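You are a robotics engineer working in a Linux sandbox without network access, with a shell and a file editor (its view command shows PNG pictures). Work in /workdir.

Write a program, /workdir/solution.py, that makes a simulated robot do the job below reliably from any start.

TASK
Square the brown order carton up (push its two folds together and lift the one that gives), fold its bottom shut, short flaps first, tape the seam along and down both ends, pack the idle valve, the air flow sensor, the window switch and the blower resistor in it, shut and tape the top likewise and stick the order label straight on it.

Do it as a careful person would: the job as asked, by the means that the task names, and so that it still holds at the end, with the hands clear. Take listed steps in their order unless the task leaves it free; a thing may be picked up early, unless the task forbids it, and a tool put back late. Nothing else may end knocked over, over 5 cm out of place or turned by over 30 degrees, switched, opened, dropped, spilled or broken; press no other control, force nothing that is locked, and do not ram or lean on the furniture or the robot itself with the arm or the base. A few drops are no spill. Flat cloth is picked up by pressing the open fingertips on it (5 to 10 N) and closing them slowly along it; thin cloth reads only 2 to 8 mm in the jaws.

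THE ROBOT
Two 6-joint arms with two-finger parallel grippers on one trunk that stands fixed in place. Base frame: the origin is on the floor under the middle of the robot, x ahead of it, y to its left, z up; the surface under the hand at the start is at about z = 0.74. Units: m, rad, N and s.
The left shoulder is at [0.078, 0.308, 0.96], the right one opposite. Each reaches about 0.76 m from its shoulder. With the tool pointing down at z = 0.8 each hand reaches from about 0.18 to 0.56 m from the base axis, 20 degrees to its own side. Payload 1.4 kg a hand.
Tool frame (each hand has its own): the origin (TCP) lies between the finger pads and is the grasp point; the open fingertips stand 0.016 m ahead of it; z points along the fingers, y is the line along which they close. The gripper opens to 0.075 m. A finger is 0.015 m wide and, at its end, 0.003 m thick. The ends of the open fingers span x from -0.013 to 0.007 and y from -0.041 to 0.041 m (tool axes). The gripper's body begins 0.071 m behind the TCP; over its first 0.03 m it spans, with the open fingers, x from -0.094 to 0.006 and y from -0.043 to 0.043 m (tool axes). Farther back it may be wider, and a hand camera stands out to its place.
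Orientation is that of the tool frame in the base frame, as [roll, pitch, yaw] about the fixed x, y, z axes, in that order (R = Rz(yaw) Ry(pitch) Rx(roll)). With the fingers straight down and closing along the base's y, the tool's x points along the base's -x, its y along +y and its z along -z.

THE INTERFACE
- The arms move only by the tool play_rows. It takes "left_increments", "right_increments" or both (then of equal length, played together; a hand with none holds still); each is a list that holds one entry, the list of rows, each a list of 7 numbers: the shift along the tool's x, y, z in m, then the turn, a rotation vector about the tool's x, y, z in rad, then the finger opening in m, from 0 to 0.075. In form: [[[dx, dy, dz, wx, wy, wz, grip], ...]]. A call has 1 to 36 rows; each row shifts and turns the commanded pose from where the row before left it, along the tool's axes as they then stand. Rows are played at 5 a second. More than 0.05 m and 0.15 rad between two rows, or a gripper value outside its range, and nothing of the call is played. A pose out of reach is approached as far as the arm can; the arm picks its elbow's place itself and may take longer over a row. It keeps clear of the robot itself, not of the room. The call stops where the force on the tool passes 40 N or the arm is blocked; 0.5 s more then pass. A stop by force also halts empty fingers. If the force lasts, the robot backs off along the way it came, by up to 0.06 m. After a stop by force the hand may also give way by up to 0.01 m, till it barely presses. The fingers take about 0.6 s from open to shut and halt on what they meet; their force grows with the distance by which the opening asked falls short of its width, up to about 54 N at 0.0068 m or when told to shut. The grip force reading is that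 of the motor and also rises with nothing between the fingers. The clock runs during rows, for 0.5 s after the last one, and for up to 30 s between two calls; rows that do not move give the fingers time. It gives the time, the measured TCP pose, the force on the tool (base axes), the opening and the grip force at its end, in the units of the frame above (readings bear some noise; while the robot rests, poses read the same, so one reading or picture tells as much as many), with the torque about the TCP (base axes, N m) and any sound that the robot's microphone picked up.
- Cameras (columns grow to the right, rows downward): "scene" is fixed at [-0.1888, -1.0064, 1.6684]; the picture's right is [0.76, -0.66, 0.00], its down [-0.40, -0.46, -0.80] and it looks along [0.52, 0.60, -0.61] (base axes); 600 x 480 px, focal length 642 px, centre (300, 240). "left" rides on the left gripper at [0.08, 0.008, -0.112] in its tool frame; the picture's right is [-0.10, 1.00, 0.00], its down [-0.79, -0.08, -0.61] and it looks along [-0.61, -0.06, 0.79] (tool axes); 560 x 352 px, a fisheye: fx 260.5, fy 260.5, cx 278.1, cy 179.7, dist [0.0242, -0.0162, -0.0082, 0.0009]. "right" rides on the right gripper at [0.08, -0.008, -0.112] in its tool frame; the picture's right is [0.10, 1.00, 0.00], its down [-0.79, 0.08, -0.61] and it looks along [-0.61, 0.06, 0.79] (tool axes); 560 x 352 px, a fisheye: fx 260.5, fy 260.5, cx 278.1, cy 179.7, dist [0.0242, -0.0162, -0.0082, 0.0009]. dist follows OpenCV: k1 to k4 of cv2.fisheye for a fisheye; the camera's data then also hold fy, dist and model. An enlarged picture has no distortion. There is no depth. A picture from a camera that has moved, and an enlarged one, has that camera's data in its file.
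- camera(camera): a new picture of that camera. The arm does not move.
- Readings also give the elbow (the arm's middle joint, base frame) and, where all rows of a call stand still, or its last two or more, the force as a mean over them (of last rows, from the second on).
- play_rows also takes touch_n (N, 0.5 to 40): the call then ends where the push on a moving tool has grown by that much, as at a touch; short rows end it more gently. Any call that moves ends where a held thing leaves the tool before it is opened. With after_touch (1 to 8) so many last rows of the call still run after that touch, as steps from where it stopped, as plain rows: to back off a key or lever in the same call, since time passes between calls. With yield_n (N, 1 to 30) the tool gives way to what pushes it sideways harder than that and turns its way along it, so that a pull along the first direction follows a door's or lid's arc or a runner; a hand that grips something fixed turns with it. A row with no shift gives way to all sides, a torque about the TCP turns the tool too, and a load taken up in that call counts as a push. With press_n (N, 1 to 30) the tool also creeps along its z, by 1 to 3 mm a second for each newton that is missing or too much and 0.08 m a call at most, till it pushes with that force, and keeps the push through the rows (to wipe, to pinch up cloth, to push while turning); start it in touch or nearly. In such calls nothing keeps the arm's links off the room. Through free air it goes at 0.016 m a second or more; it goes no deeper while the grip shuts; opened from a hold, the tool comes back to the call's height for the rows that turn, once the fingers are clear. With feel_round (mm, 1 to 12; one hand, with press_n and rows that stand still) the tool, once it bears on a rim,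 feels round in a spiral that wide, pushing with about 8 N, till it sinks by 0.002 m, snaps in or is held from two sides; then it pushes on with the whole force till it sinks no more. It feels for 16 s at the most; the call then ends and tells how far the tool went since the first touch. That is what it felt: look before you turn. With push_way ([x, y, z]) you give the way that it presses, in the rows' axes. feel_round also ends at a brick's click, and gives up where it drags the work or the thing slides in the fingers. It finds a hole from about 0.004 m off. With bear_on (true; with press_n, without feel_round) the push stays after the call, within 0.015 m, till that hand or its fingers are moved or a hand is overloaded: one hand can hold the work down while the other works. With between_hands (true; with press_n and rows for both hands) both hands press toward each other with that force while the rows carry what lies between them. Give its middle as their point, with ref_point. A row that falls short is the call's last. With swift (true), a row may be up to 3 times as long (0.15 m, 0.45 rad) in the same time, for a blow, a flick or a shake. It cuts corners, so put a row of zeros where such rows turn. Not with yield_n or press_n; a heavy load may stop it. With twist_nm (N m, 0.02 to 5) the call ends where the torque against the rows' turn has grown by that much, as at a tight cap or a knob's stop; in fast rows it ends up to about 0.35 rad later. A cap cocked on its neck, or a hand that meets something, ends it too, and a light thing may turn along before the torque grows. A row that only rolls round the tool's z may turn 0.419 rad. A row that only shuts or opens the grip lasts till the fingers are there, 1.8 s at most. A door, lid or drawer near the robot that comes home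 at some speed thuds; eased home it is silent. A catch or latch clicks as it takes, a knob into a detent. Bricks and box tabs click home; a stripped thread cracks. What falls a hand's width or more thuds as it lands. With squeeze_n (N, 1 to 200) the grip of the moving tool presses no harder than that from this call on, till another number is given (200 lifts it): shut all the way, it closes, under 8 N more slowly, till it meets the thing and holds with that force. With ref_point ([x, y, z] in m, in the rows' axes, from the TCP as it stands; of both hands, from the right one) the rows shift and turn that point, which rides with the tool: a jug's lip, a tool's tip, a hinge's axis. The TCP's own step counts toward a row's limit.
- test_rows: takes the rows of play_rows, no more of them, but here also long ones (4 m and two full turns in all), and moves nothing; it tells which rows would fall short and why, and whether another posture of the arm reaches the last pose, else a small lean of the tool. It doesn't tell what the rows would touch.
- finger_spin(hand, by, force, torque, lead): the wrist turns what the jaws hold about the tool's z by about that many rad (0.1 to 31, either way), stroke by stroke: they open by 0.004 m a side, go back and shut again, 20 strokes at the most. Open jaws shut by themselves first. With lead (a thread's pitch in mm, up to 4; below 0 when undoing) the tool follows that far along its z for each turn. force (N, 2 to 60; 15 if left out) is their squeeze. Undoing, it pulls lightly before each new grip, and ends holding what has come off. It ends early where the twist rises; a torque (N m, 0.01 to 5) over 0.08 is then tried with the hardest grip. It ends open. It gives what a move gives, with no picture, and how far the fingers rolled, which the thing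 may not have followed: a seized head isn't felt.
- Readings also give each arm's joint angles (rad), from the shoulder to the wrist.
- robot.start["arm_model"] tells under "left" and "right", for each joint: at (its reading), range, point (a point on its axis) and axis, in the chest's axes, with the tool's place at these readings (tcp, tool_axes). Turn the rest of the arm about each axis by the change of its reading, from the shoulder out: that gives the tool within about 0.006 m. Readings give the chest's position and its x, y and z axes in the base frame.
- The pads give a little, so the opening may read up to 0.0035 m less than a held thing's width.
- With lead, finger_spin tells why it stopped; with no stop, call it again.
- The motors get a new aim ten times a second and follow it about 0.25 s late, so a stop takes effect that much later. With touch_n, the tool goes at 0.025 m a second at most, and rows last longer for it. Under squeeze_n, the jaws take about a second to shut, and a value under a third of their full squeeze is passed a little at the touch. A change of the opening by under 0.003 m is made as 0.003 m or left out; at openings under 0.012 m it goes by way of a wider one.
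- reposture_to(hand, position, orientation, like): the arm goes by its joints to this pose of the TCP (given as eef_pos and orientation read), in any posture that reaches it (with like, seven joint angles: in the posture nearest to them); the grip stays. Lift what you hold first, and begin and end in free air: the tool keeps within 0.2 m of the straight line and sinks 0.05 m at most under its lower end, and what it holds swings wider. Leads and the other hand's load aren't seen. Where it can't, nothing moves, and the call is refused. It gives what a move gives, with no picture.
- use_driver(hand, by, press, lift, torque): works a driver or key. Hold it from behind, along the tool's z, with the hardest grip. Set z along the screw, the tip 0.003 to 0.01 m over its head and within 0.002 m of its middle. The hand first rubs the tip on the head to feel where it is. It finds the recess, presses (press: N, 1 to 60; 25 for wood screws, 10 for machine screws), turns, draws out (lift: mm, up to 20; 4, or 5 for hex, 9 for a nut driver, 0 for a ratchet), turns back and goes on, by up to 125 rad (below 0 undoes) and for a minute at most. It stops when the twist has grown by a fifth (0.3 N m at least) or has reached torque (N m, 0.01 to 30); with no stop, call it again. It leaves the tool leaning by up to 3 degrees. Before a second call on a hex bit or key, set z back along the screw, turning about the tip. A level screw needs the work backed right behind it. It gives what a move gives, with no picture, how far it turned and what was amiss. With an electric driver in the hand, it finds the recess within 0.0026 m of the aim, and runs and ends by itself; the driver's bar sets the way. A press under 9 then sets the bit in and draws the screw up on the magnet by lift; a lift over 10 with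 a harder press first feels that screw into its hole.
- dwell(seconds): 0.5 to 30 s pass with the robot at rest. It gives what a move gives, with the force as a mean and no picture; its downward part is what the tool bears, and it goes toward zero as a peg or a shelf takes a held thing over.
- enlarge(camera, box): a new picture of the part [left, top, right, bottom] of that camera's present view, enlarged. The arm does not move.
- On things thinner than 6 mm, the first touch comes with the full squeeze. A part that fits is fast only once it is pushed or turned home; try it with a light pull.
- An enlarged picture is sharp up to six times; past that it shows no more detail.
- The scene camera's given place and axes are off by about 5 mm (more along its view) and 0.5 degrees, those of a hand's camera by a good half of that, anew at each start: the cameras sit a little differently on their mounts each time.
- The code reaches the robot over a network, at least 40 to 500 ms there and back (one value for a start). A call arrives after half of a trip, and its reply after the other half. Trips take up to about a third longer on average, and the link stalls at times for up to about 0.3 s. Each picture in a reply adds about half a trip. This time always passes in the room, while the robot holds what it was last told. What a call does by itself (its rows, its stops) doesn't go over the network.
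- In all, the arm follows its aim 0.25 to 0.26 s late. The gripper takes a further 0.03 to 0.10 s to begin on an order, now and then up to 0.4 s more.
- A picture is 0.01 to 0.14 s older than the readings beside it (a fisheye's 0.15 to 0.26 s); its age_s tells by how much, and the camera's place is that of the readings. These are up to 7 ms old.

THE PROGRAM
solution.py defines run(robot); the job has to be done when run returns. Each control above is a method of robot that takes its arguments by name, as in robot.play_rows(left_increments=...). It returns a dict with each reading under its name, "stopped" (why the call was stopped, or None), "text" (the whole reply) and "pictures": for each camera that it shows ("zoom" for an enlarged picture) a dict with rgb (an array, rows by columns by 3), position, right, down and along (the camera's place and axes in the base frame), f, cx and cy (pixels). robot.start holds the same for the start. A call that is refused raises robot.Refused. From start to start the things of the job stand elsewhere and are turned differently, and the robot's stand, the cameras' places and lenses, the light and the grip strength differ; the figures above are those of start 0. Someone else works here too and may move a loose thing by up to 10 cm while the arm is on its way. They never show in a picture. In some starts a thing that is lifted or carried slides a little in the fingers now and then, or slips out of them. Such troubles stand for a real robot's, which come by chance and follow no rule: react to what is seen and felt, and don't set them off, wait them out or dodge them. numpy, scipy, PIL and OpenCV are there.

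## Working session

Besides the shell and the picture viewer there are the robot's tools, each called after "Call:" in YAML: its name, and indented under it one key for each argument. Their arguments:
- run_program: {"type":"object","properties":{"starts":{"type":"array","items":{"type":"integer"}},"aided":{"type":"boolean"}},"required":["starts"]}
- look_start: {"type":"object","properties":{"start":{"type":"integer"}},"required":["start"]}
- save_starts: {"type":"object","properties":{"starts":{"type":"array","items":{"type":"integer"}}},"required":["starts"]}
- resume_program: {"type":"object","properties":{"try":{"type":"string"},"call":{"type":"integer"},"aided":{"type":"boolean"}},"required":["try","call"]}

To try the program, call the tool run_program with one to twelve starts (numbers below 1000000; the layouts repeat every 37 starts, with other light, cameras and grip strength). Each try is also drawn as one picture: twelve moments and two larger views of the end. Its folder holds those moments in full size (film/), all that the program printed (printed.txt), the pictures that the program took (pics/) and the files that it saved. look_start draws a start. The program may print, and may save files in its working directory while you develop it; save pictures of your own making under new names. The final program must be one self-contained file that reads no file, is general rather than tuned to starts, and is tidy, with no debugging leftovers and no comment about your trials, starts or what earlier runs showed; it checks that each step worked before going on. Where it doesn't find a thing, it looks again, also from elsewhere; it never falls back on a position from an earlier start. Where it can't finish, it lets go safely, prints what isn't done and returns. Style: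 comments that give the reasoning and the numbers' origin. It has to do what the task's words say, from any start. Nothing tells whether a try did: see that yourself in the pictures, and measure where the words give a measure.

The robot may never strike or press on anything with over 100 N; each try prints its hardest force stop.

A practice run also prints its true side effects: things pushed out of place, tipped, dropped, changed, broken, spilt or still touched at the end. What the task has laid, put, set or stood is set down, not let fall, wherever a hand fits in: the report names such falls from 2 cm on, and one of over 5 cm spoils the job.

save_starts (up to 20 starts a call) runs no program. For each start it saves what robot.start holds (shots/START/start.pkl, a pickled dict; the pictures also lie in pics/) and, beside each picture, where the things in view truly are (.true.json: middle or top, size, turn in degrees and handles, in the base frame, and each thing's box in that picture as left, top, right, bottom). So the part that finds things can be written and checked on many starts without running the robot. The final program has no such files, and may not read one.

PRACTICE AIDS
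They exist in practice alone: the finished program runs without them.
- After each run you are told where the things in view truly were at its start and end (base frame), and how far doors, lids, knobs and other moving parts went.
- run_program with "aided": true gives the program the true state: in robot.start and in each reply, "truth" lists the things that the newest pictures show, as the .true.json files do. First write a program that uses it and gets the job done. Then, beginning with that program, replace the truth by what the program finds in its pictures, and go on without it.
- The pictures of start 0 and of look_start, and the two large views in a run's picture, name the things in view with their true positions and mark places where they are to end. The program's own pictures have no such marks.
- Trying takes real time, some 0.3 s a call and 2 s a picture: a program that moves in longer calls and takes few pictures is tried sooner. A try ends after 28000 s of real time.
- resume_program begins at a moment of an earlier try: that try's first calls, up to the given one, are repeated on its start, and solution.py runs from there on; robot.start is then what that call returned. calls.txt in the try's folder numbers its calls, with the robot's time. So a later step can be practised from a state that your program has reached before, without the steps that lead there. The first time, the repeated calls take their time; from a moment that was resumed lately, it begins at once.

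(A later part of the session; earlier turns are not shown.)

```bash
cd /workdir && cat dev/m_find.py dev/m_erect.py
```

```text
# ------------------------------------------------------------------ finding the things

CELL = 0.004
GROUND = np.stack(np.meshgrid(np.arange(0.1, 1.1, CELL), np.arange(-1, 0.7, CELL), 0, indexing="ij"), -1)[:, :, 0]


def fused(views, stuff, height):
    """What the views say, from -1 to 1, about each cell of a level sheet. Near and steep views count most."""
    points, total, weight = GROUND + height * Z, 0, 1e-3
    for view in views:
        way = points - view.frame[:3, 3]
        evidence = view.sample(view.evidence(stuff), points) * (way[..., 2] / length(way) ** 2) ** 2
        total, weight = total + evidence, weight + np.abs(evidence)
    return total / weight


def blobs(mask, thinnest):
    """The cells of each connected patch, the largest first."""
    size = int(thinnest / CELL) | 1
    mask = cv2.morphologyEx(np.uint8(mask), cv2.MORPH_OPEN, cv2.getStructuringElement(cv2.MORPH_ELLIPSE, (size, size)))
    count, labels = cv2.connectedComponents(mask, connectivity=4)
    return sorted((GROUND[labels == k][:, :2] for k in range(1, count)), key=len, reverse=True)


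def rectangle(cells):
    """Middle, heading of the longer side, and both sides of the tightest rectangle."""
    middle, sides, angle = cv2.minAreaRect(np.float32(cells))
    return np.array([*middle, angle + 90 * (sides[0] < sides[1])]), np.sort(sides)[::-1]


def likest(found, sides, name):
    """The patch that is most like a rectangle with these sides."""
    misfits = [length(rectangle(cells)[1] / sides - 1) for cells in found]
    if min(misfits, default=1) > 0.45:
        raise Failed("the %s is not in sight" % name)
    return found[np.argmin(misfits)]


def within(outline, points):
    """How far points lie inside a convex outline that runs anticlockwise."""
    inward = unit(np.roll(outline, -1, 0) - outline) @ [[0, 1], [-1, 0]]
    return (points[..., :2] @ inward.T - dot(outline, inward)).min(-1)


class Finding(Seeing):

    outline = None                            # of the table

    def look(self, side):
        view = super().look(side)
        if self.outline is not None:
            view.mark_table(self.outline, self.table)
        return view

    def find_all(self):
        views = self.survey()
        self.find_table(views)
        self.find_flat(views, level=0.008)
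        self.find_sheet(views)
        self.find_gun(views)
        self.find_label(views)
        self.solids["parts"] = self.find_parts(views)

    def expect(self, carton):
        self.carton, self.solids["carton"] = carton, carton.boxes()

    def view_carton(self, again):
        """Pictures from each hand that has the carton in sight; a free hand goes to look if none has it whole."""
        points = np.vstack(corners_of(self.solids["carton"]))
        shares = {side: self.share_seen(side, arm.aim[None], points)[0] for side, arm in self.arm.items()}
        views = []
        if again or max(shares.values()) < 0.8:
            side = RIGHT if again % 2 and not len(self.arm[RIGHT].load) else LEFT
            views.append(self.look_at(side, points, 0.38, again))
            del shares[side]
        return views + [self.look(side) for side in shares if shares[side] > 0.4]

    def find_carton(self, shear=2.0):
        """Put right where the carton stands and how far it is out of square."""
        for again in range(3):
            views = self.view_carton(again)
            for view in views:
                view.hide_boxes([box for box in self.boxes("carton", "sheet", "trunk")
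                                 if box.distance(view.frame[:3, 3]) < length(self.carton.middle - view.frame[:3, 3]) + 0.05])
            self.patches, carton = patches_of(views, "card", self.carton.middle, 0.25), self.carton
            for spread in ((0.012, 0.012, 4, shear), (0.05, 0.05, 15, shear), (0.006, 0.006, 3, shear)):
                change, match = fit(self.patches, lambda *move: corners_of(carton.moved(*move).boxes()), np.zeros(4), spread)
                carton = carton.moved(*change)
                if match > 0.95 and length(change[:2]) < 0.025:
                    break
            seen(self, views, carton, match)
            if match > 0.88:
                return self.expect(carton)
        raise Failed("the carton does not stand as it should")

    def find_table(self, views):
        blue = [cells for cells in blobs(fused(views, "thing", self.table) < -0.6, 0.03) if len(cells) * CELL ** 2 > 0.02]
        if not blue:
            raise Failed("the table is not in sight")
        self.outline = cv2.approxPolyDP(cv2.convexHull(np.float32(np.vstack(blue))), 0.008, True)[:, 0]
        self.on_table = within(self.outline, GROUND) > 0.004
        for view in views:
            view.mark_table(self.outline, self.table)

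    def find_flat(self, views, level=0.0):
        """The flat carton, and from it the table's height where the views allow that."""
        cells = likest(blobs((fused(views, "card", self.table + 0.01) > 0.3) & self.on_table, 0.1), (0.41, 0.27), "flat carton")
        guess = np.r_[rectangle(cells)[0], self.table]
        # The dark slots between the flaps lie 0.035 from the middle, away from the fold that gives.
        slots = grid(np.arange(-0.045, -0.025, 0.001), (-0.11, -0.09, -0.07, 0.07, 0.09, 0.11), [0.012]).reshape(-1, 6, 3)
        contrast = np.array([[np.ptp(view.sample(np.where(view.hidden, np.nan, view.light), at(standing(*guess), slots * (way, 1, 1)), np.nan), 0)
                              for view in views] for way in (1, -1)])
        guess[2] += 180 * (np.nanmedian(contrast[1]) > np.nanmedian(contrast[0]))
        found, _ = fit(patches_of(views, "card", guess[[0, 1, 3]], 0.27, 8),
                       lambda *place: corners_of(flat_boxes(standing(*place) @ pose(-SHORT / 2 * X))), guess, (0.006, 0.006, 1.5, level))
        self.table, self.flat = found[3], standing(*found) @ pose(-SHORT / 2 * X)
        self.solids["carton"] = flat_boxes(self.flat)

    def find_sheet(self, views):
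        white = blobs((fused(views, "paper", self.table + 0.01) > 0.5) & self.on_table, 0.02)
        if not white:
            raise Failed("the instruction sheet is not in sight")
        # Its foot is the longest edge that faces the robot.
        hull = cv2.approxPolyDP(cv2.convexHull(np.float32(white[0])), 0.015, True)[:, 0]
        edges = np.roll(hull, -1, 0) - hull
        k = edges[:, 1].argmin()
        foot = standing(*(hull[k] + edges[k] / 2), heading(edges[k]) + 90, self.table)
        found, _ = fit(patches_of(views, "paper", at(foot, (0.07, 0, 0.13)), 0.3),
                       lambda *place: corners_of(sheet_boxes(foot @ standing(*place, 0))[:1]), np.zeros(3), (0.01, 0.02, 2))
        self.solids["sheet"] = sheet_boxes(foot @ standing(*found, 0))

    def find_gun(self, views):
        height = self.table + GUN_HALF
        clear = self.solids["sheet"][0].distance(GROUND + height * Z) > 0.03
        cells = likest(blobs(cv2.dilate(np.uint8((fused(views, "gun", height) > 0.3) & self.on_table & clear), np.ones((3, 3))), 0.012),
                       (0.28, 0.13), "tape gun")
        # The roll is its thickest part and the handle's end lies farthest from that.
        roll = cells[(cdist(cells[::3], cells[::3]) < ROLL_RADIUS).sum(1).argmax() * 3]
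        yaw = heading(roll - cells[length(cells - roll).argmax()]) - 8
        guess = np.r_[roll - (rot(Z, yaw) @ ROLL)[:2], yaw]
        found, _ = fit(patches_of(views, "gun", (*guess[:2], height), 0.19),
                       lambda *place: [at(standing(*place, height), solid) for solid in GUN_SHAPE], guess, (0.012, 0.012, 6))
        self.gun = standing(*found, height)
        self.solids["gun"] = gun_boxes(self.gun)

    def find_label(self, views):
        height = self.table + FEEDER_HEIGHT
        guess = rectangle(likest(blobs((fused(views, "paper", height) > 0) & self.on_table, 0.04), LABEL[:2], "label"))[0]
        found, _ = fit(patches_of(views, "paper", (*guess[:2], height), 0.1),
                       lambda *place: [Box(standing(*place, height), -LABEL / 2, LABEL / 2).corners()], guess, (0.004, 0.004, 3))
        # The feeder hands the label out towards the worker.
        self.label = standing(*found[:2], wrap(found[2], 180), height)
        self.solids["feeder"] = feeder_boxes(self.label)

    def find_parts(self, views):
        """Boxes round whatever else lies on the table and has a part's size."""
        height, parts = self.table + PART[2] / 2, []
        known = self.boxes("trunk", "parts")
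        for view in views:
            view.hide_boxes(known + [Box(self.label, -LABEL / 2, LABEL / 2)])
        clear = np.min([box.distance(GROUND + height * Z) for box in known], 0) > 0.008
        for cells in blobs((fused(views, "thing", height) > 0.4) & self.on_table & clear, 0.012):
            area = len(cells) * CELL ** 2
            if not 0.0011 < area < 0.009 or rectangle(cells)[1][1] < 0.025 or min(length(cells[0] - FOOT[side][:2]) for side in SIDES) > 0.76:
                continue
            # Two parts that nearly touch make one patch.
            count = 1 + int(rectangle(cells)[1][0] > 0.105)
            shares = cv2.kmeans(np.float32(cells), count, None, (cv2.TERM_CRITERIA_MAX_ITER, 20, 0), 3, cv2.KMEANS_PP_CENTERS)[1][:, 0]
            parts += [self.fit_part(views, cells[shares == k]) for k in range(count)]
        return parts

    def fit_part(self, views, cells):
        def part(x, y, yaw, *size):
            return Box(standing(x, y, yaw, self.table), np.multiply(size, (-0.5, -0.5, 0)), np.multiply(size, (0.5, 0.5, 1)))

        guess = np.r_[cells.mean(0), heading(np.linalg.eigh(np.cov(cells.T))[1][:, 1]), PART]
        found, _ = fit(patches_of(views, "thing", (*guess[:2], self.table + PART[2] / 2), 0.075),
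                       lambda *numbers: [part(*numbers).corners()], guess, (0.004, 0.004, 12, 0.002, 0.005, 0.002))
        return part(*found)

# ------------------------------------------------------------------ squaring the carton and turning it over

def tilted(flat, inward):
    """Orientations of a fingertip that lies along a fold of the flat carton, and how unlike the best one each is."""
    tilt, aside, twist, turned = grid(range(20, 51, 5), range(-50, 51, 5), range(-30, 31, 15), (1, -1)).T
    pointing = inward * np.tan(np.radians(tilt))[:, None] * X + np.tan(np.radians(aside))[:, None] * Y - Z
    R = flat[:3, :3] @ frame_zy(pointing, turned[:, None] * arm_plane(np.radians(twist))[0])
    return R, ((tilt - 30) / 25) ** 2 + (aside / 60) ** 2 + (twist / 45) ** 2


def fold_arc(flat, angle, radius=SHORT):
    """How the fold that gives has moved when the carton has opened by that angle."""
    return pose(flat[:3, :3] @ (rot(Y, -angle) @ (radius * X) - SHORT * X))


class Erecting(Finding):

    def plan_opening(self, flat):
        """The hand that lifts, its pose in the groove under the raised fold, the other's pose behind the lower fold, and the cost."""
        along = flat[:3, 0]
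        lifter = RIGHT if along[1] < 0.3 else LEFT
        boxes, up = self.boxes("carton"), pose(0.03 * Z)
        R, liking = tilted(flat, 1)
        stop, first = self.easiest(other(lifter), poking(at(flat, (-LONG / 2 - 0.009, 0, 0)), R, Z), [pose(), up], boxes, liking,
                                   touching=4, opening=0, alone=True)
        R, liking = tilted(flat, -1)
        moves = [fold_arc(flat, angle) for angle in (90, 0, 45, 140)] + [pose(0.016 * along)]
        groove, second = self.easiest(lifter, poking(at(flat, (LONG / 2 + SHORT - 0.003, 0, 0.003)), R, Z), moves, boxes, liking,
                                      touching=4, opening=0, alone=True)
        return lifter, groove, stop, max(first, second)

    def open_carton(self):
        """One fingertip stands behind the lower fold. The other pushes the raised fold towards it and lifts it."""
        flat, along = self.flat, self.flat[:3, 0]
        lifter, groove, stop, cost = self.plan_opening(flat)
        stopper = other(lifter)
        note(self, lifter, [groove], [cost]); note(self, stopper, [stop], [cost])
        self.go(stopper, pose(0.03 * Z) @ stop, 0)
        self.go(lifter, pose(0.016 * along + 0.03 * Z) @ groove, 0)
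        self.settle(*SIDES)
        self.line({stopper: stop, lifter: pose(0.016 * along) @ groove}, pace=0.008, push={stopper: -4 * Z})
        trace(self, stopper, 'stop'); trace(self, lifter, 'down')
        self.line({lifter: groove}, pace=0.004)
        # The fold gives from about 10 N on; the wider the carton opens, the less it takes.
        self.stay(SIDES, 5, push={lifter: -14 * along, stopper: 10 * along - 5 * Z})
        for angle, force in ((6, 14), (15, 10), (30, 6), (50, 5), (65, 5), (80, 5)):
            inward = flat[:3, :3] @ rot(Y, -angle) @ -X
            self.line({lifter: fold_arc(flat, angle) @ groove, stopper: stop}, pace=0.004 if angle < 20 else 0.01,
                      push={lifter: force * inward + 1.5 * cross(inward, flat[:3, 1]) * -1, stopper: -0.7 * force * (inward @ along) * along - 4 * Z})
            trace(self, lifter, angle)
        self.line({stopper: [pose(0.025 * Z - 0.015 * along) @ stop, pose(0.07 * Z - 0.07 * along) @ stop]}, push={stopper: 0 * Z})
        self.solids["carton"] = [Box(flat, (-0.13, -0.14, 0), (0.15, 0.14, 0.18))]
        self.park(stopper)
        self.lean_over(lifter, groove, flat, 138, 20)

    def lean_over(self, side, groove, flat, until, seconds):
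        """The corners spring back by some 45 degrees, so the carton is held leaning that far past square.
        The fingertip bears down on it, or it would slide away instead."""
        def on_top(angle):
            return pose(0.003 * Z - 0.01 * flat[:3, 0]) @ fold_arc(flat, angle) @ groove

        self.line({side: on_top(85)}, pace=0.008, push={side: -9 * Z})
        self.line({side: [on_top(angle) for angle in np.linspace(95, until, 5)]}, pace=0.01, push={side: -3 * Z})
        self.wait(seconds)
        trace(self, side, until)
        self.line({side: [on_top(angle) for angle in np.linspace(until, 105, 4)] + [pose(0.035 * Z) @ on_top(95)]}, pace=0.012, push={side: 0 * Z})
        self.expect(Carton(flat @ pose((0, -WALL / 2, (SHORT + CARD) / 2), rot(X, 90)), WALL + FLAP))

    def plan_turn(self, carton, pivot, goal):
        """Where the fingertips go on the short walls, the moves that they make together, and the cost."""
        start, end, axis = at(carton.frame, pivot), at(goal, pivot), carton.frame[:3, 0]
        reach = max(length(cross(corners - start, axis)).max() for corners in corners_of(carton.boxes()))
        turn = rot(Z, heading(goal[:3, 0]) - heading(axis))
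        moves = [pose(), *(pose(point, turn) @ pose(-start) for point in ((*end[:2], self.table + reach + 0.015), end))]
        tips, costs = {}, []
        for side in SIDES:
            outward = axis * np.sign(axis[1]) * np.sign(FOOT[side][1])
            spot = start + (LONG + CARD) / 2 * outward
            R = attitudes(side, spot, range(-30, 81, 10), range(-70, 71, 10))
            R = R[rise(R, outward) > 8]
            # The carton swings round, so the hand keeps behind the whole plane of its wall.
            balls = hand_balls(0)[6:]
            R = R[(((balls[:, :3] - TIP) @ np.swapaxes(R, 1, 2)) @ outward - balls[:, 3]).min(1) > 0.008]
            off = pose(0.025 * outward)
            tips[side], cost = self.easiest(side, poking(spot, R, outward), moves + [off, moves[-1] @ off], self.boxes("carton"),
                                            (np.minimum(rise(R, outward) - 25, 0) / 25) ** 2, opening=0, alone=True)
            costs.append(cost)
        return tips, moves, max(costs)

    def turn_over(self, pivot, goal):
        """Two fingertips take the carton by its short walls, off its balance, and lift: it swings round a quarter turn."""
        carton = self.carton
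        tips, moves, cost = self.plan_turn(carton, pivot, goal)
        outward = {side: unit(at(tips[side], TIP) - at(carton.frame, pivot)) @ carton.frame[:3, 0] * carton.frame[:3, 0] for side in SIDES}
        for side in SIDES[::-1]:
            note(self, side, [tips[side]], [cost])
            self.go(side, pose(0.025 * outward[side]) @ tips[side], 0)
        self.settle(*SIDES)
        self.line(tips, pace=0.005)
        self.stay(SIDES, 4, push={side: -5 * outward[side] for side in SIDES})
        for arm in self.arm.values():
            arm.weight, arm.weight_at = CARTON_WEIGHT / 2, TIP
        outward = {side: moves[1][:3, :3] @ outward[side] for side in SIDES}
        self.line({side: moves[1] @ tips[side] for side in SIDES}, pace=0.008, rest=5, push={side: -5 * outward[side] for side in SIDES})
        trace(self, LEFT, 'up'); trace(self, RIGHT, 'up')
        self.line({side: moves[2] @ tips[side] for side in SIDES}, pace=0.006)
        for arm in self.arm.values():
            arm.weight = 0
        self.stay(SIDES, 4, push=dict.fromkeys(SIDES, 0 * Z))
        self.line({side: pose(0.025 * outward[side]) @ moves[2] @ tips[side] for side in SIDES}, pace=0.012)
        self.expect(Carton(goal, carton.height, carton.shear, carton.folded))
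```

```bash
cd /workdir && cat dev/m_fold.py dev/m_carry.py dev/m_tape.py; cat tmp/run_tape.py
```

```text
# ------------------------------------------------------------------ folding the flaps
# A crease resists with 0.25 to 0.5 N m, far more than the light carton's friction on
# the table can answer. So no flap is pushed from the side: it is pressed from above.

BITE = 0.025                                  # how far the fingers reach over a flap's edge


def astride(holds, carton, edge, angle, lean, reach, finger=0.0):
    """Tool poses with the jaws across a flap. holds: place along the crease, tilt along it and which way round.
    The point that lies finger metres outward of the jaws' middle comes onto the flap, reach from the crease."""
    spot, tilt, turned = holds.T
    tilt = np.radians(tilt)[:, None]
    R = carton.flap(edge, lean)[:3, :3] @ frame_zy(np.sin(tilt) * Y - np.cos(tilt) * Z, turned[:, None] * X)
    point = at(carton.flap(edge, angle), spot[:, None] * Y + reach * Z)
    return held_at(point + finger * carton.flap(edge, lean)[:3, 0], R)


class Folding(Erecting):

    def plan_stroke(self, side, edge, angles, across):
        """The fingers' underside stays within 25 degrees of level, so that friction holds both on the flap's edge
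        and on the table. The hand comes from outside the carton, or from across it."""
        carton = self.carton
        inward, along, _, middle = carton.crease(edge)[:3].T
        backward = inward if across else -inward                  # from the fingertips to the wrist
        R = attitudes(side, middle, range(15, 86, 5), range(-70, 71, 10), range(-100, 101, 10))
        R = R[-R[:, :, 2] @ backward > 0.8 * np.abs(R[:, :, 2] @ along)]
        ridges = RIDGE_WAY @ np.swapaxes(R, 1, 2)
        slopes = np.degrees(np.arctan2(ridges[..., 2], ridges @ backward))
        slope, lowest = slopes.min(1), (np.arange(len(R)), slopes.argmin(1))
        tips, ridges = (RIDGE_START @ np.swapaxes(R, 1, 2))[lowest], ridges[lowest]
        bearing = tips + BITE * ridges / length(cross(ridges, along))[:, None]
        steps, liking = [], []
        for angle in angles:
            point, under = at(carton.flap(edge, angle), FLAP * Z), bearing
            if not across:
                off = slope - np.interp(angle, (0, 30, 70, 90, 120), (0, 8, 10, 14, 40))
            elif angle < 80:
                off = slope - 8
            else:
                point, under = at(carton.flap(edge, angle), (FLAP - BITE) * Z), tips
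                off = np.minimum(slope - 20, 0)
            fit = np.abs(off) < 9
            if not fit.any():
                return None, np.inf
            spots = np.repeat(np.linspace(-1, 1, 3) * (0.02 if edge in ENDS else 0.035), fit.sum())
            steps.append(pose(point + spots[:, None] * along - np.tile(under[fit], (3, 1)), np.tile(R[fit], (3, 1, 1))))
            liking.append(10 * np.abs(spots) + np.tile(off[fit] / 12, 3) ** 2)
        boxes = self.boxes("carton") + carton.boxes(**{edge: 180})
        way, worst = self.choose(side, steps, [boxes] * len(steps), liking, opening=0, alone=True)
        return way, worst + 0.3 * across

    def stroke_flap(self, edge):
        """Lay the shut fingers flat on a flap's edge and stroke it over."""
        angles = (0, 15, 30, 50, 70, 88) + (106, 120) * (edge in ENDS)
        plans = [(*self.plan_stroke(side, edge, angles, across), side) for side in SIDES for across in (False, True)]
        way, _, side = min(plans, key=lambda plan: plan[1])
        note(self, side, way, [plan[1] for plan in plans])
        self.make_room(side)
        self.go(side, pose(0.03 * Z) @ way[0], 0)
        # The weight that tips a short flap over, measured; a long crease takes more by its length.
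        strength, inward = 1 if edge in ENDS else LONG / SHORT, self.carton.crease(edge)[:3, 0]
        for angle, T in zip(angles, way):
            push = np.interp(angle, (0, 15, 50), (0.5, 1.2, 0)) * inward - np.interp(angle, (0, 15, 30, 70, 110), (3.5, 6.5, 7.5, 5, 3)) * Z
            self.line({side: T}, pace=0.008, push={side: strength * push})
            trace(self, side, angle)
        self.line({side: way[-2:2:-1] + [pose(0.035 * Z) @ way[3]]}, pace=0.015, push={side: 0 * Z})

    def plan_squeeze(self, side, edge, stations):
        carton = self.carton
        holds = grid(np.linspace(-0.05, 0.05, 11), range(-40, 41, 5), (1, -1))
        boxes, leans = self.boxes("carton") + carton.boxes(**{edge: 180}), np.arange(-40, 41, 5)
        poses = np.array([[astride(holds, carton, edge, angle, lean, reach, -opening / 2) for lean in leans]
                          for angle, reach, opening in stations])
        costs = np.array([self.strain(side, T, boxes, opening=station[2], alone=True)[1] + leans[:, None] ** 2 / 900
                          for T, station in zip(poses, stations)])
        total = costs.min(1).sum(0) + 10 * np.abs(holds[:, 0]) + (holds[:, 1] / 30) ** 2
        best = total.argmin()
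        return [T[cost[:, best].argmin(), best] for T, cost in zip(poses, costs)], total.min()

    def squeeze_crease(self, edge, until, seconds):
        """A short flap springs back by 50 to 75 degrees and would jam the long ones.
        Press it down with one finger and shut the jaws on it and its wall, so that it stays level."""
        gap = 0.009 + 0.035 * np.tan(np.radians(180 - until))
        first = min(self.carton.folded[edge], 80)
        stations = [(32, 0.088, OPEN), (first, 0.05, OPEN), (90, 0.05, OPEN), (120, 0.056, OPEN), (until + 6, 0.033, gap)]
        plans = [(*self.plan_squeeze(side, edge, stations), side) for side in SIDES]
        way, _, side = min(plans, key=lambda plan: plan[1])
        note(self, side, way, [plan[1] for plan in plans])
        self.make_room(side)
        self.go(side, way[0], OPEN)
        self.line({side: way[1:4]}, pace=0.008, push={side: -3.5 * Z})
        self.line({side: way[4]}, pace=0.002, grip={side: (OPEN, gap)}, squeeze_n=12)
        self.wait(seconds)
        trace(self, side, until)
        self.line({side: way[3]}, pace=0.004, grip={side: (gap, OPEN)})
        self.line({side: way[2::-1]}, pace=0.012, push={side: 0 * Z})

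# ------------------------------------------------------------------ moving the carton

class Carrying(Folding):

    def carry_towards(self, goal):
        """Pinch a standing long flap in the middle, where the lift does not shear the carton, and carry
        it as far towards the goal as one grip allows. Gives the share of the way that is done."""
        carton, shares, up = self.carton, np.linspace(0, 1, 9), pose(0.045 * Z)
        moves = [between(carton.frame, goal, share) @ inv(carton.frame) for share in shares]
        holds, plans = grid([0], range(-60, 61, 10), (1, -1)), []
        for side in SIDES:
            for edge in SIDES:
                grips = astride(holds, carton, edge, 0, 0, FLAP - 0.03)
                costs = np.array([np.maximum(*(self.strain(side, lift @ move @ grips, self.boxes("carton"), opening=0.05, alone=True)[1]
                                               for lift in (up, pose()))) for move in moves])
                costs[0] = np.maximum(costs[0], self.strain(side, grips, carton.boxes(**{edge: 180}), opening=0.05, alone=True)[1])
                worst = np.maximum.accumulate(costs)
                for k, grip in enumerate(grips):
                    count = max(1, (worst[:, k] < 1).sum())
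                    plans.append((worst[count - 1, k] + abs(holds[k, 1]) / 200 - 2 * count, side, grip, count))
        _, side, grip, count = min(plans, key=lambda plan: plan[0])
        if count < 2:
            raise Failed("no hand can carry the carton")
        arm = self.arm[side]
        note(self, side, [grip, moves[count - 1] @ grip], [count])
        self.make_room(side)
        self.go(side, up @ grip, 0.05)
        self.line({side: grip})
        self.set_grip(side, 0, 6, squeeze_n=25)
        arm.weight = CARTON_WEIGHT
        self.line({side: [pose(0.025 * Z) @ move @ grip for move in moves[:count]] + [moves[count - 1] @ grip]}, pace=0.015)
        arm.weight = 0
        self.set_grip(side, 0.04)
        self.line({side: up @ arm.aim})
        carton.frame = moves[count - 1] @ carton.frame
        return shares[count - 1]

# ------------------------------------------------------------------ taping

ROLLING = 7.0                                 # N; the tape takes from about 4 N on


def gun_grip(slant, rolled):
    """The tool in the gun's frame: on the handle, slant degrees to it, and if rolled with the camera towards the nose."""
    return pose((-0.052, HANDLE_Y, -0.003), frame_zy(rot(Y, slant) @ X, -Y if rolled else Y))


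def gun_at(along, height, lean):
    """The gun in the carton's frame, its roller over the seam, its handle leaning towards the near end."""
    R = frame_zx(-Y, rot(Y, -lean) @ -Z)
    return held_at((along, 0, height), R, ROLLER)


class Taping(Carrying):

    def take_gun(self, grip):
        arm, T = self.arm[RIGHT], self.gun @ grip
        self.go(RIGHT, T @ pose(-0.06 * Z), 0.06)
        self.line({RIGHT: T}, pace=0.012)
        self.settle(RIGHT)
        self.set_grip(RIGHT, 0, 6, squeeze_n=200)
        self.gun_hold, into_tool = grip, inv(grip)
        arm.weight, arm.weight_at, arm.push_at = GUN_WEIGHT, at(into_tool, GUN_BALANCE), at(into_tool, ROLLER)
        arm.load = np.c_[at(into_tool, GUN_BALLS[:, :3]), GUN_BALLS[:, 3]]
        self.solids.pop("gun", None)
        self.line({RIGHT: pose(0.03 * Z) @ T}, pace=0.012)

    def lay_gun(self, place):
        arm, T = self.arm[RIGHT], place @ self.gun_hold
        self.go(RIGHT, pose(0.025 * Z) @ T)
        self.settle(RIGHT)
        self.line({RIGHT: T}, pace=0.006)
        arm.weight, arm.push_at, arm.load = 0, TIP, arm.load[:0]
        self.stay([RIGHT])
        self.set_grip(RIGHT, 0.06)
        self.line({RIGHT: T @ pose(-0.06 * Z)})
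        self.gun, self.solids["gun"] = place, gun_boxes(place)

    def holding_pose(self, options, opening, gun_poses, lift):
        """The easiest of these poses for the left hand that leaves room for the gun."""
        carton, gunner = self.carton, self.arm[RIGHT]
        boxes = self.boxes("carton") + carton.boxes(left=90, right=90)
        q, cost = self.strain(LEFT, options, boxes, touching=4, opening=opening, alone=True)
        cost += self.strain(LEFT, pose(lift * Z) @ options, boxes, touching=4, opening=opening, alone=True)[1]
        into_tool = inv(self.gun_hold)
        balls, sizes = body_balls(RIGHT, inverse(RIGHT, np.array(gun_poses))[0], 0.022, np.c_[at(into_tool, GUN_BALLS[:, :3]), GUN_BALLS[:, 3]])
        good = np.argsort(cost)[:300]
        centres, radii = body_balls(LEFT, q[good], opening)
        free = (cdist(centres.reshape(-1, 3), balls.reshape(-1, 3)) - np.tile(sizes, len(balls))).min(1).reshape(len(good), -1) - radii
        cost = cost[good] + (np.maximum(0.04 - free.min(1), 0) / 0.025) ** 3 + (1 + options[good, 2, 2])
        print('hold', cost.min(), free.min(1)[cost.argmin()], file=sys.stderr if DRY else sys.stdout)
        return options[good[cost.argmin()]]

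    def hold_flaps(self, gun_poses):
        """The long flaps spring back to 45 degrees. The gun's roller keeps the right one down, while the open left
        hand presses the left one shut with one finger and takes the right one over with the other."""
        carton = self.carton
        along, skew, lean, turned = grid((-0.08, -0.06, -0.04), range(-30, 31, 10), range(-30, 61, 5), (1, -1)).T
        way = arm_plane(np.radians(skew))
        lean = np.radians(lean)[:, None]
        R = frame_zy(np.sin(lean) * way[0] - np.cos(lean) * Z, turned[:, None] * way[1])
        press = carton.frame @ pose(-0.05 * Y) @ gun_at(0.06, CARD / 2 + ROLLER_RADIUS, 15) @ self.gun_hold
        T = self.holding_pose(carton.frame @ held_at(along[:, None] * X + (0, 0.012, CARD / 2), R), OPEN, gun_poses + [press], 0.06)
        self.go(RIGHT, pose(0.08 * Z) @ press)
        self.line({RIGHT: press}, pace=0.008, push={RIGHT: -6 * Z})
        self.go(LEFT, pose(0.06 * Z) @ T, OPEN)
        self.settle(LEFT)
        self.line({LEFT: T}, pace=0.008, push={LEFT: -10 * Z})
        self.stay([LEFT], 4, push={LEFT: -17 * Z})
        self.line({RIGHT: pose(0.03 * Z) @ press}, pace=0.008, push={RIGHT: 0 * Z})

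    def hold_beside(self, gun_poses):
        """The shut left hand on the left flap, near its wall."""
        spots = at(self.carton.frame, grid((-0.06, -0.02, 0.02), (0.055, 0.065), [CARD / 2]))
        options = np.concatenate([held_at(spot, attitudes(LEFT, spot, range(10, 61, 5), rolls=range(-90, 91, 30))) for spot in spots])
        T = self.holding_pose(options, 0, gun_poses, 0.025)
        self.line({LEFT: pose(0.03 * Z) @ self.arm[LEFT].aim}, pace=0.006, push={LEFT: 0 * Z})
        self.go(LEFT, pose(0.025 * Z) @ T, 0)
        self.line({LEFT: T}, pace=0.006)
        self.stay([LEFT], 5, push={LEFT: -16 * Z})
def run(robot):
    g=Taping(robot); e=load(g,'046_start12','long'); R=g.arm['right']; L=g.arm['left']
    g.gun=pose([.554,-.42,.77],rot(Z,20)); g.solids['gun']=gun_boxes(g.gun)
    g.take_gun(gun_grip(75,False)); g.lay_gun(pose([.42,-.5,.77],rot(Z,50)))
    angles(g,'right'); t=TRUTH.get('red tape gun')
    if not DRY: g.gun=pose(t['centre'],rot(Z,t['yaw']))
    g.take_gun(gun_grip(75,True)); rep(g,RIGHT); H=g.gun_hold; save(g,'took')
    P=lambda x,z,a: g.carton.frame@gun_at(x,z,a)@H
    ST=[(.16,-.045,0),(.135,-.045,0),(.135,0,5),(.11,.0145,15),(.04,.0145,20),(-.03,.0145,25),(-.115,.0145,40),(-.135,0,52),(-.135,-.05,52)]
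    way=[P(*s) for s in ST]; show(RIGHT,way,0); why(g,RIGHT,way,TRUNK)
    g.hold_flaps(way[:5]); refind(g,left=90,right=90); rep(g,LEFT)
    g.go(RIGHT,P(*ST[0])); g.settle(RIGHT); save(g,'gun'); ev=g.carton.frame[:3,0]
    def look(x,z):
        rep(g,RIGHT); angles(g); zoomat(g,at(g.carton.frame,(x,0,z)),170)
    g.line({RIGHT:P(*ST[1])},pace=.005); g.stay([RIGHT],5,push={RIGHT:-6*ev}); look(.12,-.02)
    g.line({RIGHT:P(.135,-.012,5)},pace=.004); look(.12,-.02)
    g.line({RIGHT:[P(.14,0,8)]},pace=.003,push={RIGHT:0*Z});g.line({RIGHT:[P(.138,.025,12),P(.112,.028,15),P(.112,.0145,15)]},pace=.008);g.stay([RIGHT],4,push={RIGHT:-7*Z}); look(.12,-.02)
    g.line({RIGHT:P(*ST[4])},pace=.006); look(.08,0); save(g,'half')
    g.hold_beside([P(*s) for s in ST[4:]]); refind(g); ev=g.carton.frame[:3,0]
    g.line({RIGHT:[P(*s) for s in ST[5:7]]},pace=.008); look(-.08,0); save(g,'corner')
    g.line({RIGHT:P(-.12,.025,42)},pace=.003,push={RIGHT:0*Z}); g.line({RIGHT:[P(-.145,.022,52),P(-.148,-.014,52),P(-.135,-.014,52)]},pace=.008); g.stay([RIGHT],5,push={RIGHT:6*ev}); look(-.12,0)
    for z in (-.03,-.045,-.06): g.line({RIGHT:P(-.135,z,52)},pace=.004); look(-.12,-.02)
    save(g,'down')
    for a in (42,32,20):
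        g.line({RIGHT:P(-.135-(42-a)*.0006,-.055,a)},pace=.01,push={RIGHT:4*ev}); look(-.12,-.02)
```

```bash
cd /workdir && cat dev/dbg.py dev/x_fold.py dev/guard.py dev/off.py dev/dry.py dev/lay.py dev/last.sh dev/p.sh; cat tmp/v4.py
```

```text
import pickle, time
np.set_printoptions(precision=4, suppress=True, linewidth=200)
TRUTH = {}
_call0 = Arms.call
NCALL = [0]
def _take(r):
    for t in r.get('truth', []): TRUTH[t['name'].replace('brown order carton ', '')] = t
def _call(self, control, **a):
    r = _call0(self, control, **a); NCALL[0] += 1
    _take(r)
    if control in ('play_rows', 'dwell'):
        for l in r['text'].split('\n'):
            if l.strip() and not l.startswith(('clock', 'left_', 'right_', 'chest', 'left joints', 'right joints', 'truth')): print('   >> [%d]' % NCALL[0], l[:200])
    return r
Arms.call = _call
_init0 = Arms.__init__
def _init(self, robot):
    _take(robot.start)
    if 'left_eef_pos' not in robot.start: robot.start.update(robot.dwell(seconds=.5)); NCALL[0] += 1
    _init0(self, robot)
Arms.__init__ = _init
def save(g, name='state', **extra):
    d = {k: v for k, v in g.__dict__.items() if k != 'robot'}
    pickle.dump((d, extra, NCALL[0]), open(name + '.pkl', 'wb')); print('SAVED', name, 'after call', NCALL[0], 't=%.0f' % g.readings['clock'])
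def rep(g, h, tag=''):
    a = g.arm[h]; m = a.tool; c = a.aim
    print(tag, h, 'err', ((at(m, a.push_at) - at(c, a.push_at)) @ (g.carton.frame[:3,:3] if hasattr(g,'carton') else np.eye(3)) * 1000).round(), 'F', a.force, 'gap', a.gap)
def cam(g, c): return g.call('camera', camera=c)['pictures'][c]
def fproj(p, P):
    d = np.asarray(P) - p['position']; x, y, z = d @ p['right'], d @ p['down'], d @ p['along']
    if p.get('model') != 'fisheye': return np.stack([x / z * p['f'] + p['cx'], y / z * p['f'] + p['cy']], -1)
    r = np.hypot(x, y) + 1e-12; t = np.arctan2(r, z); k = p['dist']
    t = t * (1 + k[0] * t**2 + k[1] * t**4 + k[2] * t**6 + k[3] * t**8)
    return np.stack([x / r * t * p['f'] + p['cx'], y / r * t * p['fy'] + p['cy']], -1)
_SC = []
def zoomat(g, P, w=150):
    if not _SC: _SC.append(cam(g, 'scene'))
    c = np.clip(fproj(_SC[0], P), [w / 2, w * .4], [600 - w / 2, 480 - w * .4])
    return g.call('enlarge', camera='scene', box=[int(b) for b in (c[0] - w / 2, c[1] - w * .4, c[0] + w / 2, c[1] + w * .4)])['pictures']['zoom']
def hzoom(g, h, P, w=200):
    c = np.clip(fproj(cam(g, h), P), [w / 2, w * .4], [560 - w / 2, 352 - w * .4])
    return g.call('enlarge', camera=h, box=[int(b) for b in (c[0] - w / 2, c[1] - w * .4, c[0] + w / 2, c[1] + w * .4)])['pictures']['zoom']
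def angles(g, c='scene'):
    TRUTH.clear(); cam(g, c)
    short = lambda k: ''.join(w[0] for w in k.split())
    t = TRUTH.get('inside', {})
    print('   t=%.1f' % g.readings['clock'], ' '.join('%s=%.0f' % (short(k), t['now']) for k, t in sorted(TRUTH.items(), key=lambda x: x[0].split()[::-1]) if 'now' in t and abs(t['now'])>2.5 and 'wall' not in k), t.get('top'), t.get('yaw'))
def save(g, name='state', **extra):
    def flat(v):
        if type(v).__module__ == Arms.__module__ and hasattr(v, '__dict__'): return ('__obj__', type(v).__name__, {k: flat(x) for k, x in v.__dict__.items() if k not in ('robot', 'readings')})
        if isinstance(v, dict): return {k: flat(x) for k, x in v.items()}
        if isinstance(v, list): return [flat(x) for x in v]
        return v
    pickle.dump((flat(g)[2], flat(extra), NCALL[0]), open(name + '.pkl', 'wb')); print('SAVED', name, 'after call', NCALL[0], 't=%.0f' % g.readings['clock'])
def load(g, run, name='state'):
    def back(v):
        if isinstance(v, tuple) and len(v) == 3 and isinstance(v[0], str) and v[0] == '__obj__':
            o = object.__new__(globals()[v[1]]); o.__dict__.update(back(v[2])); return o
        if isinstance(v, dict): return {k: back(x) for k, x in v.items()}
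        if isinstance(v, list): return [back(x) for x in v]
        return v
    d, extra, n = pickle.load(open('/workdir/runs/%s/%s.pkl' % (run, name), 'rb'))
    g.__dict__.update(back(d)); NCALL[0] += n
    for a in g.arm.values(): a.readings = g.readings
    return back(extra)
def box_true(g,guess=None):
    """box frame from the truth of whatever is in view: origin mid walls, x along, z bottom->top"""
    TRUTH.clear()
    for c in ('scene','left','right'): cam(g,c)
    short = lambda k: ''.join(w[0] for w in k.split())
    print('   t=%.1f' % g.readings['clock'], ' '.join('%s=%.0f' % (short(k), t['now']) for k, t in sorted(TRUTH.items(), key=lambda x: x[0].split()[::-1]) if 'now' in t and abs(t['now'])>2.5 and k not in ('back wall','right wall')),end='')
    return box_of(TRUTH)
def box_of(TRUTH):
    M={'left wall':None}
    A=[];B=[]
    for w,(x,y,h) in {'front':(0,.085,.0505),'back':(0,-.085,.0505),'left':(-.12,0,.0465),'right':(.12,0,.0465)}.items():
        if w+' wall' in TRUTH: A.append([x,y,0]);B.append(TRUTH[w+' wall']['centre'])
        for e,s in (('bottom',-1),('top',1)):
            k='%s %s flap'%(w,e)
            if k in TRUTH: A.append([x,y,s*h]);B.append(TRUTH[k]['pivot'])
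    A=np.array(A,float);B=np.array(B)
    if len(A)<3: return None
    R=Rotation.align_vectors(B-B.mean(0),A-A.mean(0))[0].as_matrix();T=pose(B.mean(0)-R@A.mean(0),R)
    print('  box',T[:3,3].round(3),'yaw %.1f'%heading(T[:3,0]),'z',T[:3,2].round(2))
    return T
def dumpviews(views,name):
    pickle.dump([{k:v for k,v in w.__dict__.items() if k in ('name','rgb','frame','focal','centre','radii','hidden','joints')} for w in views],open(name+'.pkl','wb'))
def loadviews(f):
    out=[]
    for d in pickle.load(open(f,'rb')):
        v=object.__new__(View); v.__dict__.update(d); v.all_rays=np.float32(v.rays(np.indices(v.rgb.shape[:2])[::-1].transpose(1,2,0))); v.read_colours(); out.append(v)
    return out
def overlay(v,solids,k=2,col=(0,255,0),o=None):
    if o is None: o=cv2.resize(v.rgb[...,::-1],None,fx=k,fy=k,interpolation=cv2.INTER_CUBIC)
    for c in solids:
        c=c.corners() if hasattr(c,'half') else c
        E=[(i,i|j) for i in range(8) for j in (1,2,4) if not i&j] if len(c)==8 else [(i,(i+2)%len(c)) for i in range(len(c))]
        for i,j in E: cv2.polylines(o,[np.int32(((v.project(np.linspace(c[i],c[j],12))+.5)*k-.5)*16)],False,col,1,cv2.LINE_AA,4)
    return o
def crop(o,v,P,w,k=2):
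    c=v.project(P)*k; return cv2.getRectSubPix(o,(w,w),(float(c[0]),float(c[1])))
import sys
DRY='dry' in sys.argv[0]
def say(*a,**k): print(*a,file=sys.stderr if DRY else sys.stdout,**k)
def show(side,way,w,tag=''):
    say(tag,[tuple(int(v) for v in np.degrees([np.pi-q[1:4].sum(),q[4],q[5]]).round()) for q in inverse(side,np.array(way))[0]])
def why(g,side,way,boxes,opening=None):
    out=[]
    for k,T in enumerate(way):
        q,room=inverse(side,T); c,r=body_balls(side,q,g.arm[side].grip if opening is None else opening,g.arm[side].load)
        bx=boxes[k] if isinstance(boxes[0],list) else boxes
        D=np.array([b.distance(c)-r for b in bx]+[g.gaps(side,q,[],opening)[1]])[:,2:]; i,j=np.unravel_index(D.argmin(),D.shape)
        out.append('room %.2f box%d ball%d %.0f'%(room,i,j+2,1000*D.min()))
    say(' | '.join(out))
def note(g,side,way,costs): show(side,way,0,sys._getframe(1).f_code.co_name+' '+side+str(np.round(costs,2)))
TRACE=True
def trace(g,side,tag):
    if TRACE:
        a=g.arm[side]; print('  ',side[0],tag,'err',((at(a.tool,a.push_at)-at(a.aim,a.push_at))*1000).round(),a.force.round(),end=''); angles(g) if TRACE>1 else print()
def truth_line():
    short = lambda k: ''.join(w[0] for w in k.split())
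    return ' '.join('%s=%.0f' % (short(k), t['now']) for k, t in sorted(TRUTH.items(), key=lambda x: x[0].split()[::-1]) if 'now' in t and abs(t['now'])>2.5 and k not in ('back wall','right wall'))
def seen(g,views,c,match):
    B=box_of(TRUTH)
    print('  seen [%d] t=%.0f match %.3f'%(NCALL[0],g.readings['clock'],match),c.middle.round(3),'yaw %.1f shear %.1f'%(heading(c.frame[:3,0]),c.shear),'moved',((c.middle-g.carton.middle)*1000).round()[:2],'| true',truth_line(),*([] if B is None else [((c.middle-B[:3,3])*1000).round(),wrap(heading(c.frame[:3,0])-heading(B[:3,0]),180).round(1)])); TRUTH.clear()
    cv2.imwrite('seen%04d.jpg'%NCALL[0],np.hstack([overlay(v,c.boxes(),1) for v in views]))
import os as _os, sys as _sys, threading as _th
def _kill():
    print('WATCHDOG'); _sys.stdout.flush(); _os._exit(3)
_t = _th.Timer(float(globals().get('LIMIT', 900)), _kill); _t.daemon = True; _t.start()
import sys,pickle,json,cv2,glob
sys.path.insert(0,'/workdir/dev')
from mont import mont
for _m in globals().get('MODS',('m_kin','m_arm','dbg')): exec(compile(open('/workdir/dev/%s.py'%_m).read(),_m,'exec'))
def loadpic(f):
    p=json.load(open(f[:-3]+'json'));p['rgb']=cv2.imread(f)[...,::-1].copy()
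    for k in ('position','right','down','along'): p[k]=np.array(p[k])
    return p
def rect(p,T,xr,yr,r,grid=.02):
    B,A=np.meshgrid(np.arange(yr[1],yr[0],-r),np.arange(*xr,r),indexing='ij')
    uv=fproj(p,at(T,np.stack([A,B,A*0],-1))).astype('f')
    o=cv2.remap(p['rgb'][...,::-1].copy(),uv[...,0],uv[...,1],cv2.INTER_CUBIC)
    if grid:
        for a in np.arange(*yr,grid):
            y=int((yr[1]-a)/r);cv2.line(o,(0,y),(o.shape[1],y),(0,255,255),1);cv2.putText(o,'%d'%round(a*100),(0,y-2),0,.4,(255,255,255))
        for a in np.arange(*xr,grid):
            y=int((a-xr[0])/r);cv2.line(o,(y,0),(y,o.shape[0]),(0,255,255),1);cv2.putText(o,'%d'%round(a*100),(y+2,o.shape[0]-4),0,.4,(255,255,255))
    return o
import pickle,sys,io,contextlib,os,traceback
src=open('/workdir/solution.py').read(); src=src[:src.index('import os as _os')] if 'import os as _os' in src else src
ns={'__name__':'sol'}; exec(compile(src,'/workdir/solution.py','exec'),ns); np=ns['np']
st=pickle.load(open('/workdir/shots/%s/start.pkl'%(sys.argv[1] if len(sys.argv)>1 else 12),'rb'))
import json
st['truth']=[t for c in ('scene','left','right') for t in json.load(open('/workdir/shots/%s/pics/000_%s.true.json'%(sys.argv[1] if len(sys.argv)>1 else 12,c)))['things']]
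class Fake:
    start=st
    class Refused(Exception): pass
low=[]
def call(self,control,**a):
    for h,arm in self.arm.items():
        T=arm.aim; self.readings[h+'_eef_pos']=T[:3,3]; self.readings[h+'_orientation']=ns['Rotation'].from_matrix(T[:3,:3]).as_euler('xyz'); self.readings[h+'_finger_gap']=arm.grip
    return dict(self.readings,stopped=None,text='',pictures=dict(st['pictures'],zoom=st['pictures']['scene']))
ns['Arms'].call=call; ns['save']=lambda *a,**k:None
play0=ns['Arms'].play
def play(self,paths,**k):
    for h,p in paths.items():
        q,m=ns['inverse'](h,ns['forward'](h,np.array(p)))
        if m.min()<.03: low.append('line %d %s room %.2f q %s'%([f for f in traceback.extract_stack() if f.name=='run'][-1].lineno,h,m.min(),np.degrees(q[m.argmin()]).round()))
    return play0(self,paths,**k)
ns['Arms'].play=play
load0=ns['load']; E={}
def load(*a,**k): E.update(load0(*a,**k)); return E
ns['load']=load; ns['box_true']=lambda g,guess=None:E.__setitem__('B',guess if guess is not None else E['B']) or E['B']
try:
    with contextlib.redirect_stdout(io.StringIO()): ns['run'](Fake())
    print('dry ok')
except Exception: print(traceback.format_exc()[-900:])
print('\n'.join(low))
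def layout(s):
    T={}
    for c in ('scene','left','right'):
        for t in json.load(open('/workdir/shots/%d/pics/000_%s.true.json'%(s,c)))['things']: T[t['name'].replace('brown order carton ','')]=t
    return T
def carton_true(T):
    i=T['inside']; R=rot(Z,i['yaw']); return pose(np.array(i['top'])+.0445*R[:,1]-.089*Z,R)
def drawbox(o,p,b,col=(0,255,0),k=1):
    c=fproj(p,b.corners())*k
    for i in range(8):
        for j in (1,2,4):
            if not i&j: cv2.line(o,tuple(int(v) for v in c[i]),tuple(int(v) for v in c[i|j]),col,1,cv2.LINE_AA)
def drawballs(o,p,c,r,col=(0,255,255),k=1):
    for P,q in zip(c,r):
        d=(P-p['position'])@p['along']
        if d>.02: cv2.circle(o,tuple(int(v) for v in fproj(p,P)*k),int(q/d*p['f']*k),col,1,cv2.LINE_AA)
def tri(obs):
    A=np.zeros((3,3));b=np.zeros(3)
    for p,(u,v) in obs:
        d=unit(p['along']+p['right']*(u-p['cx'])/p['f']+p['down']*(v-p['cy'])/p['f']);M=np.eye(3)-np.outer(d,d);A+=M;b+=M@p['position']
    return np.linalg.solve(A,b)
def hitz(p,uv,z):
    d=unit(p['along']+p['right']*(uv[0]-p['cx'])/p['f']+p['down']*(uv[1]-p['cy'])/p['f']);return p['position']+d*(z-p['position'][2])/d[2]
S=lambda s:loadpic('/workdir/shots/%d/pics/000_scene.png'%s)
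#!/bin/bash
# last.sh [pattern] [cols] [scale] [tailN] : montage of the newest run's pictures
cd /workdir; d=${D:-$(ls -d runs/* | sort -V | tail -1)}; python3 dev/mont.py ${O:-tmp/a.png} ${2:-3} ${3:-1} $(ls $d/pics/*.png | sort -V | grep -v /000_ | grep -E "${1:-.}" | tail -${4:-12}); echo $d
#!/bin/bash
cd /workdir; d=${D:-$(ls -d runs/* | sort -V | tail -1)}; cat $d/printed.txt
MODS=open('dev/mods').read().split()+['lay'];exec(open('dev/off.py').read())
out=[]
for s in (12,3,23,20,7,30):
    V=loadviews('runs/050_start%d/views.pkl'%s);L=layout(s);C=carton_true(L)
    for v in V: v.hide(*body_balls(v.name,v.joints,0))
    g=object.__new__(Finding);g.table=.74;g.solids={'trunk':TRUNK};tt=[time.time()]
    for f in (lambda:g.find_table(V),lambda:g.find_flat(V,.008),lambda:g.find_sheet(V),lambda:g.find_gun(V),lambda:g.find_label(V)): f();tt.append(time.time())
    lz=fit(patches_of(V,'paper',g.label[:3,3],.1,8),lambda x,y,a,z,l,w:[Box(g.label@standing(x,y,a,z),[-l/2,-w/2,0],[l/2,w/2,0]).corners()],np.r_[0,0,0,0,LABEL[:2]],(.004,.004,2,.006,.003,.003),40)[0];print('label',lz)
    fz=fit(patches_of(V,'card',at(g.flat,.085*X),.27,8),lambda x,y,a,z,l,w:[at(g.flat@standing(x,y,a,z),c*[l,w,1]) for c in corners_of(flat_boxes(pose()))],np.r_[0,0,0,0,1,1],(.004,.004,1,.006,.01,.01),40)[0];print('flat',fz)
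    seen=lambda P:max(V,key=lambda v:v.sample(~v.hidden,P+.04*Box.SIGNS[None]).min()/length(P-v.frame[:3,3]))
    vs=[seen(g.gun[:3,3]),seen(g.label[:3,3])]
    t0=time.time();parts=g.find_parts(V);G=C@inv(g.flat)
    print(s,'t',np.diff(tt).round(1),round(time.time()-t0,1),'table %.4f true %.4f'%(g.table,L['idle valve']['foot_top_z'][0]),'gauge',(g.flat[:3,3]-C[:3,3]).round(3),'%.1f'%heading(inv(G)[:3,0]),len(g.outline))
    for nm,T in (('red tape gun',g.gun),('order label',g.label)):
        if nm in L: print('   ',nm,(((G@T)[:3,3]-L[nm]['centre'])*1000).round(),wrap(heading((G@T)[:3,0])-L[nm]['yaw'],90).round(1))
    for b in parts:
        T=G@b.frame;t=min((L[n] for n in ('idle valve','air flow sensor','window switch','blower resistor')),key=lambda t:length(T[:3,3]-t['centre']))
        print('   ',t['name'],((T[:3,3]-t['centre'])@rot(Z,t['yaw'])*1000).round(),wrap(heading(T[:3,0])-t['yaw'],180).round(),(b.half*2000).round())
    row=[cv2.resize(crop(overlay(v,[at(g.gun,c) for c in GUN_SHAPE]+parts+g.boxes('gun','trunk')+[Box(g.label,-LABEL/2,LABEL/2)],3),v,P,w,3),(250,250),interpolation=cv2.INTER_AREA) for v,P,w in [(vs[0],g.gun[:3,3],500),(vs[1],g.label[:3,3],350)]+[(seen(b.frame[:3,3]),b.frame[:3,3],250) for b in (parts*2)[:4]]]
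    out.append(np.hstack(row))
cv2.imwrite('tmp/a.png',np.vstack(out))
```

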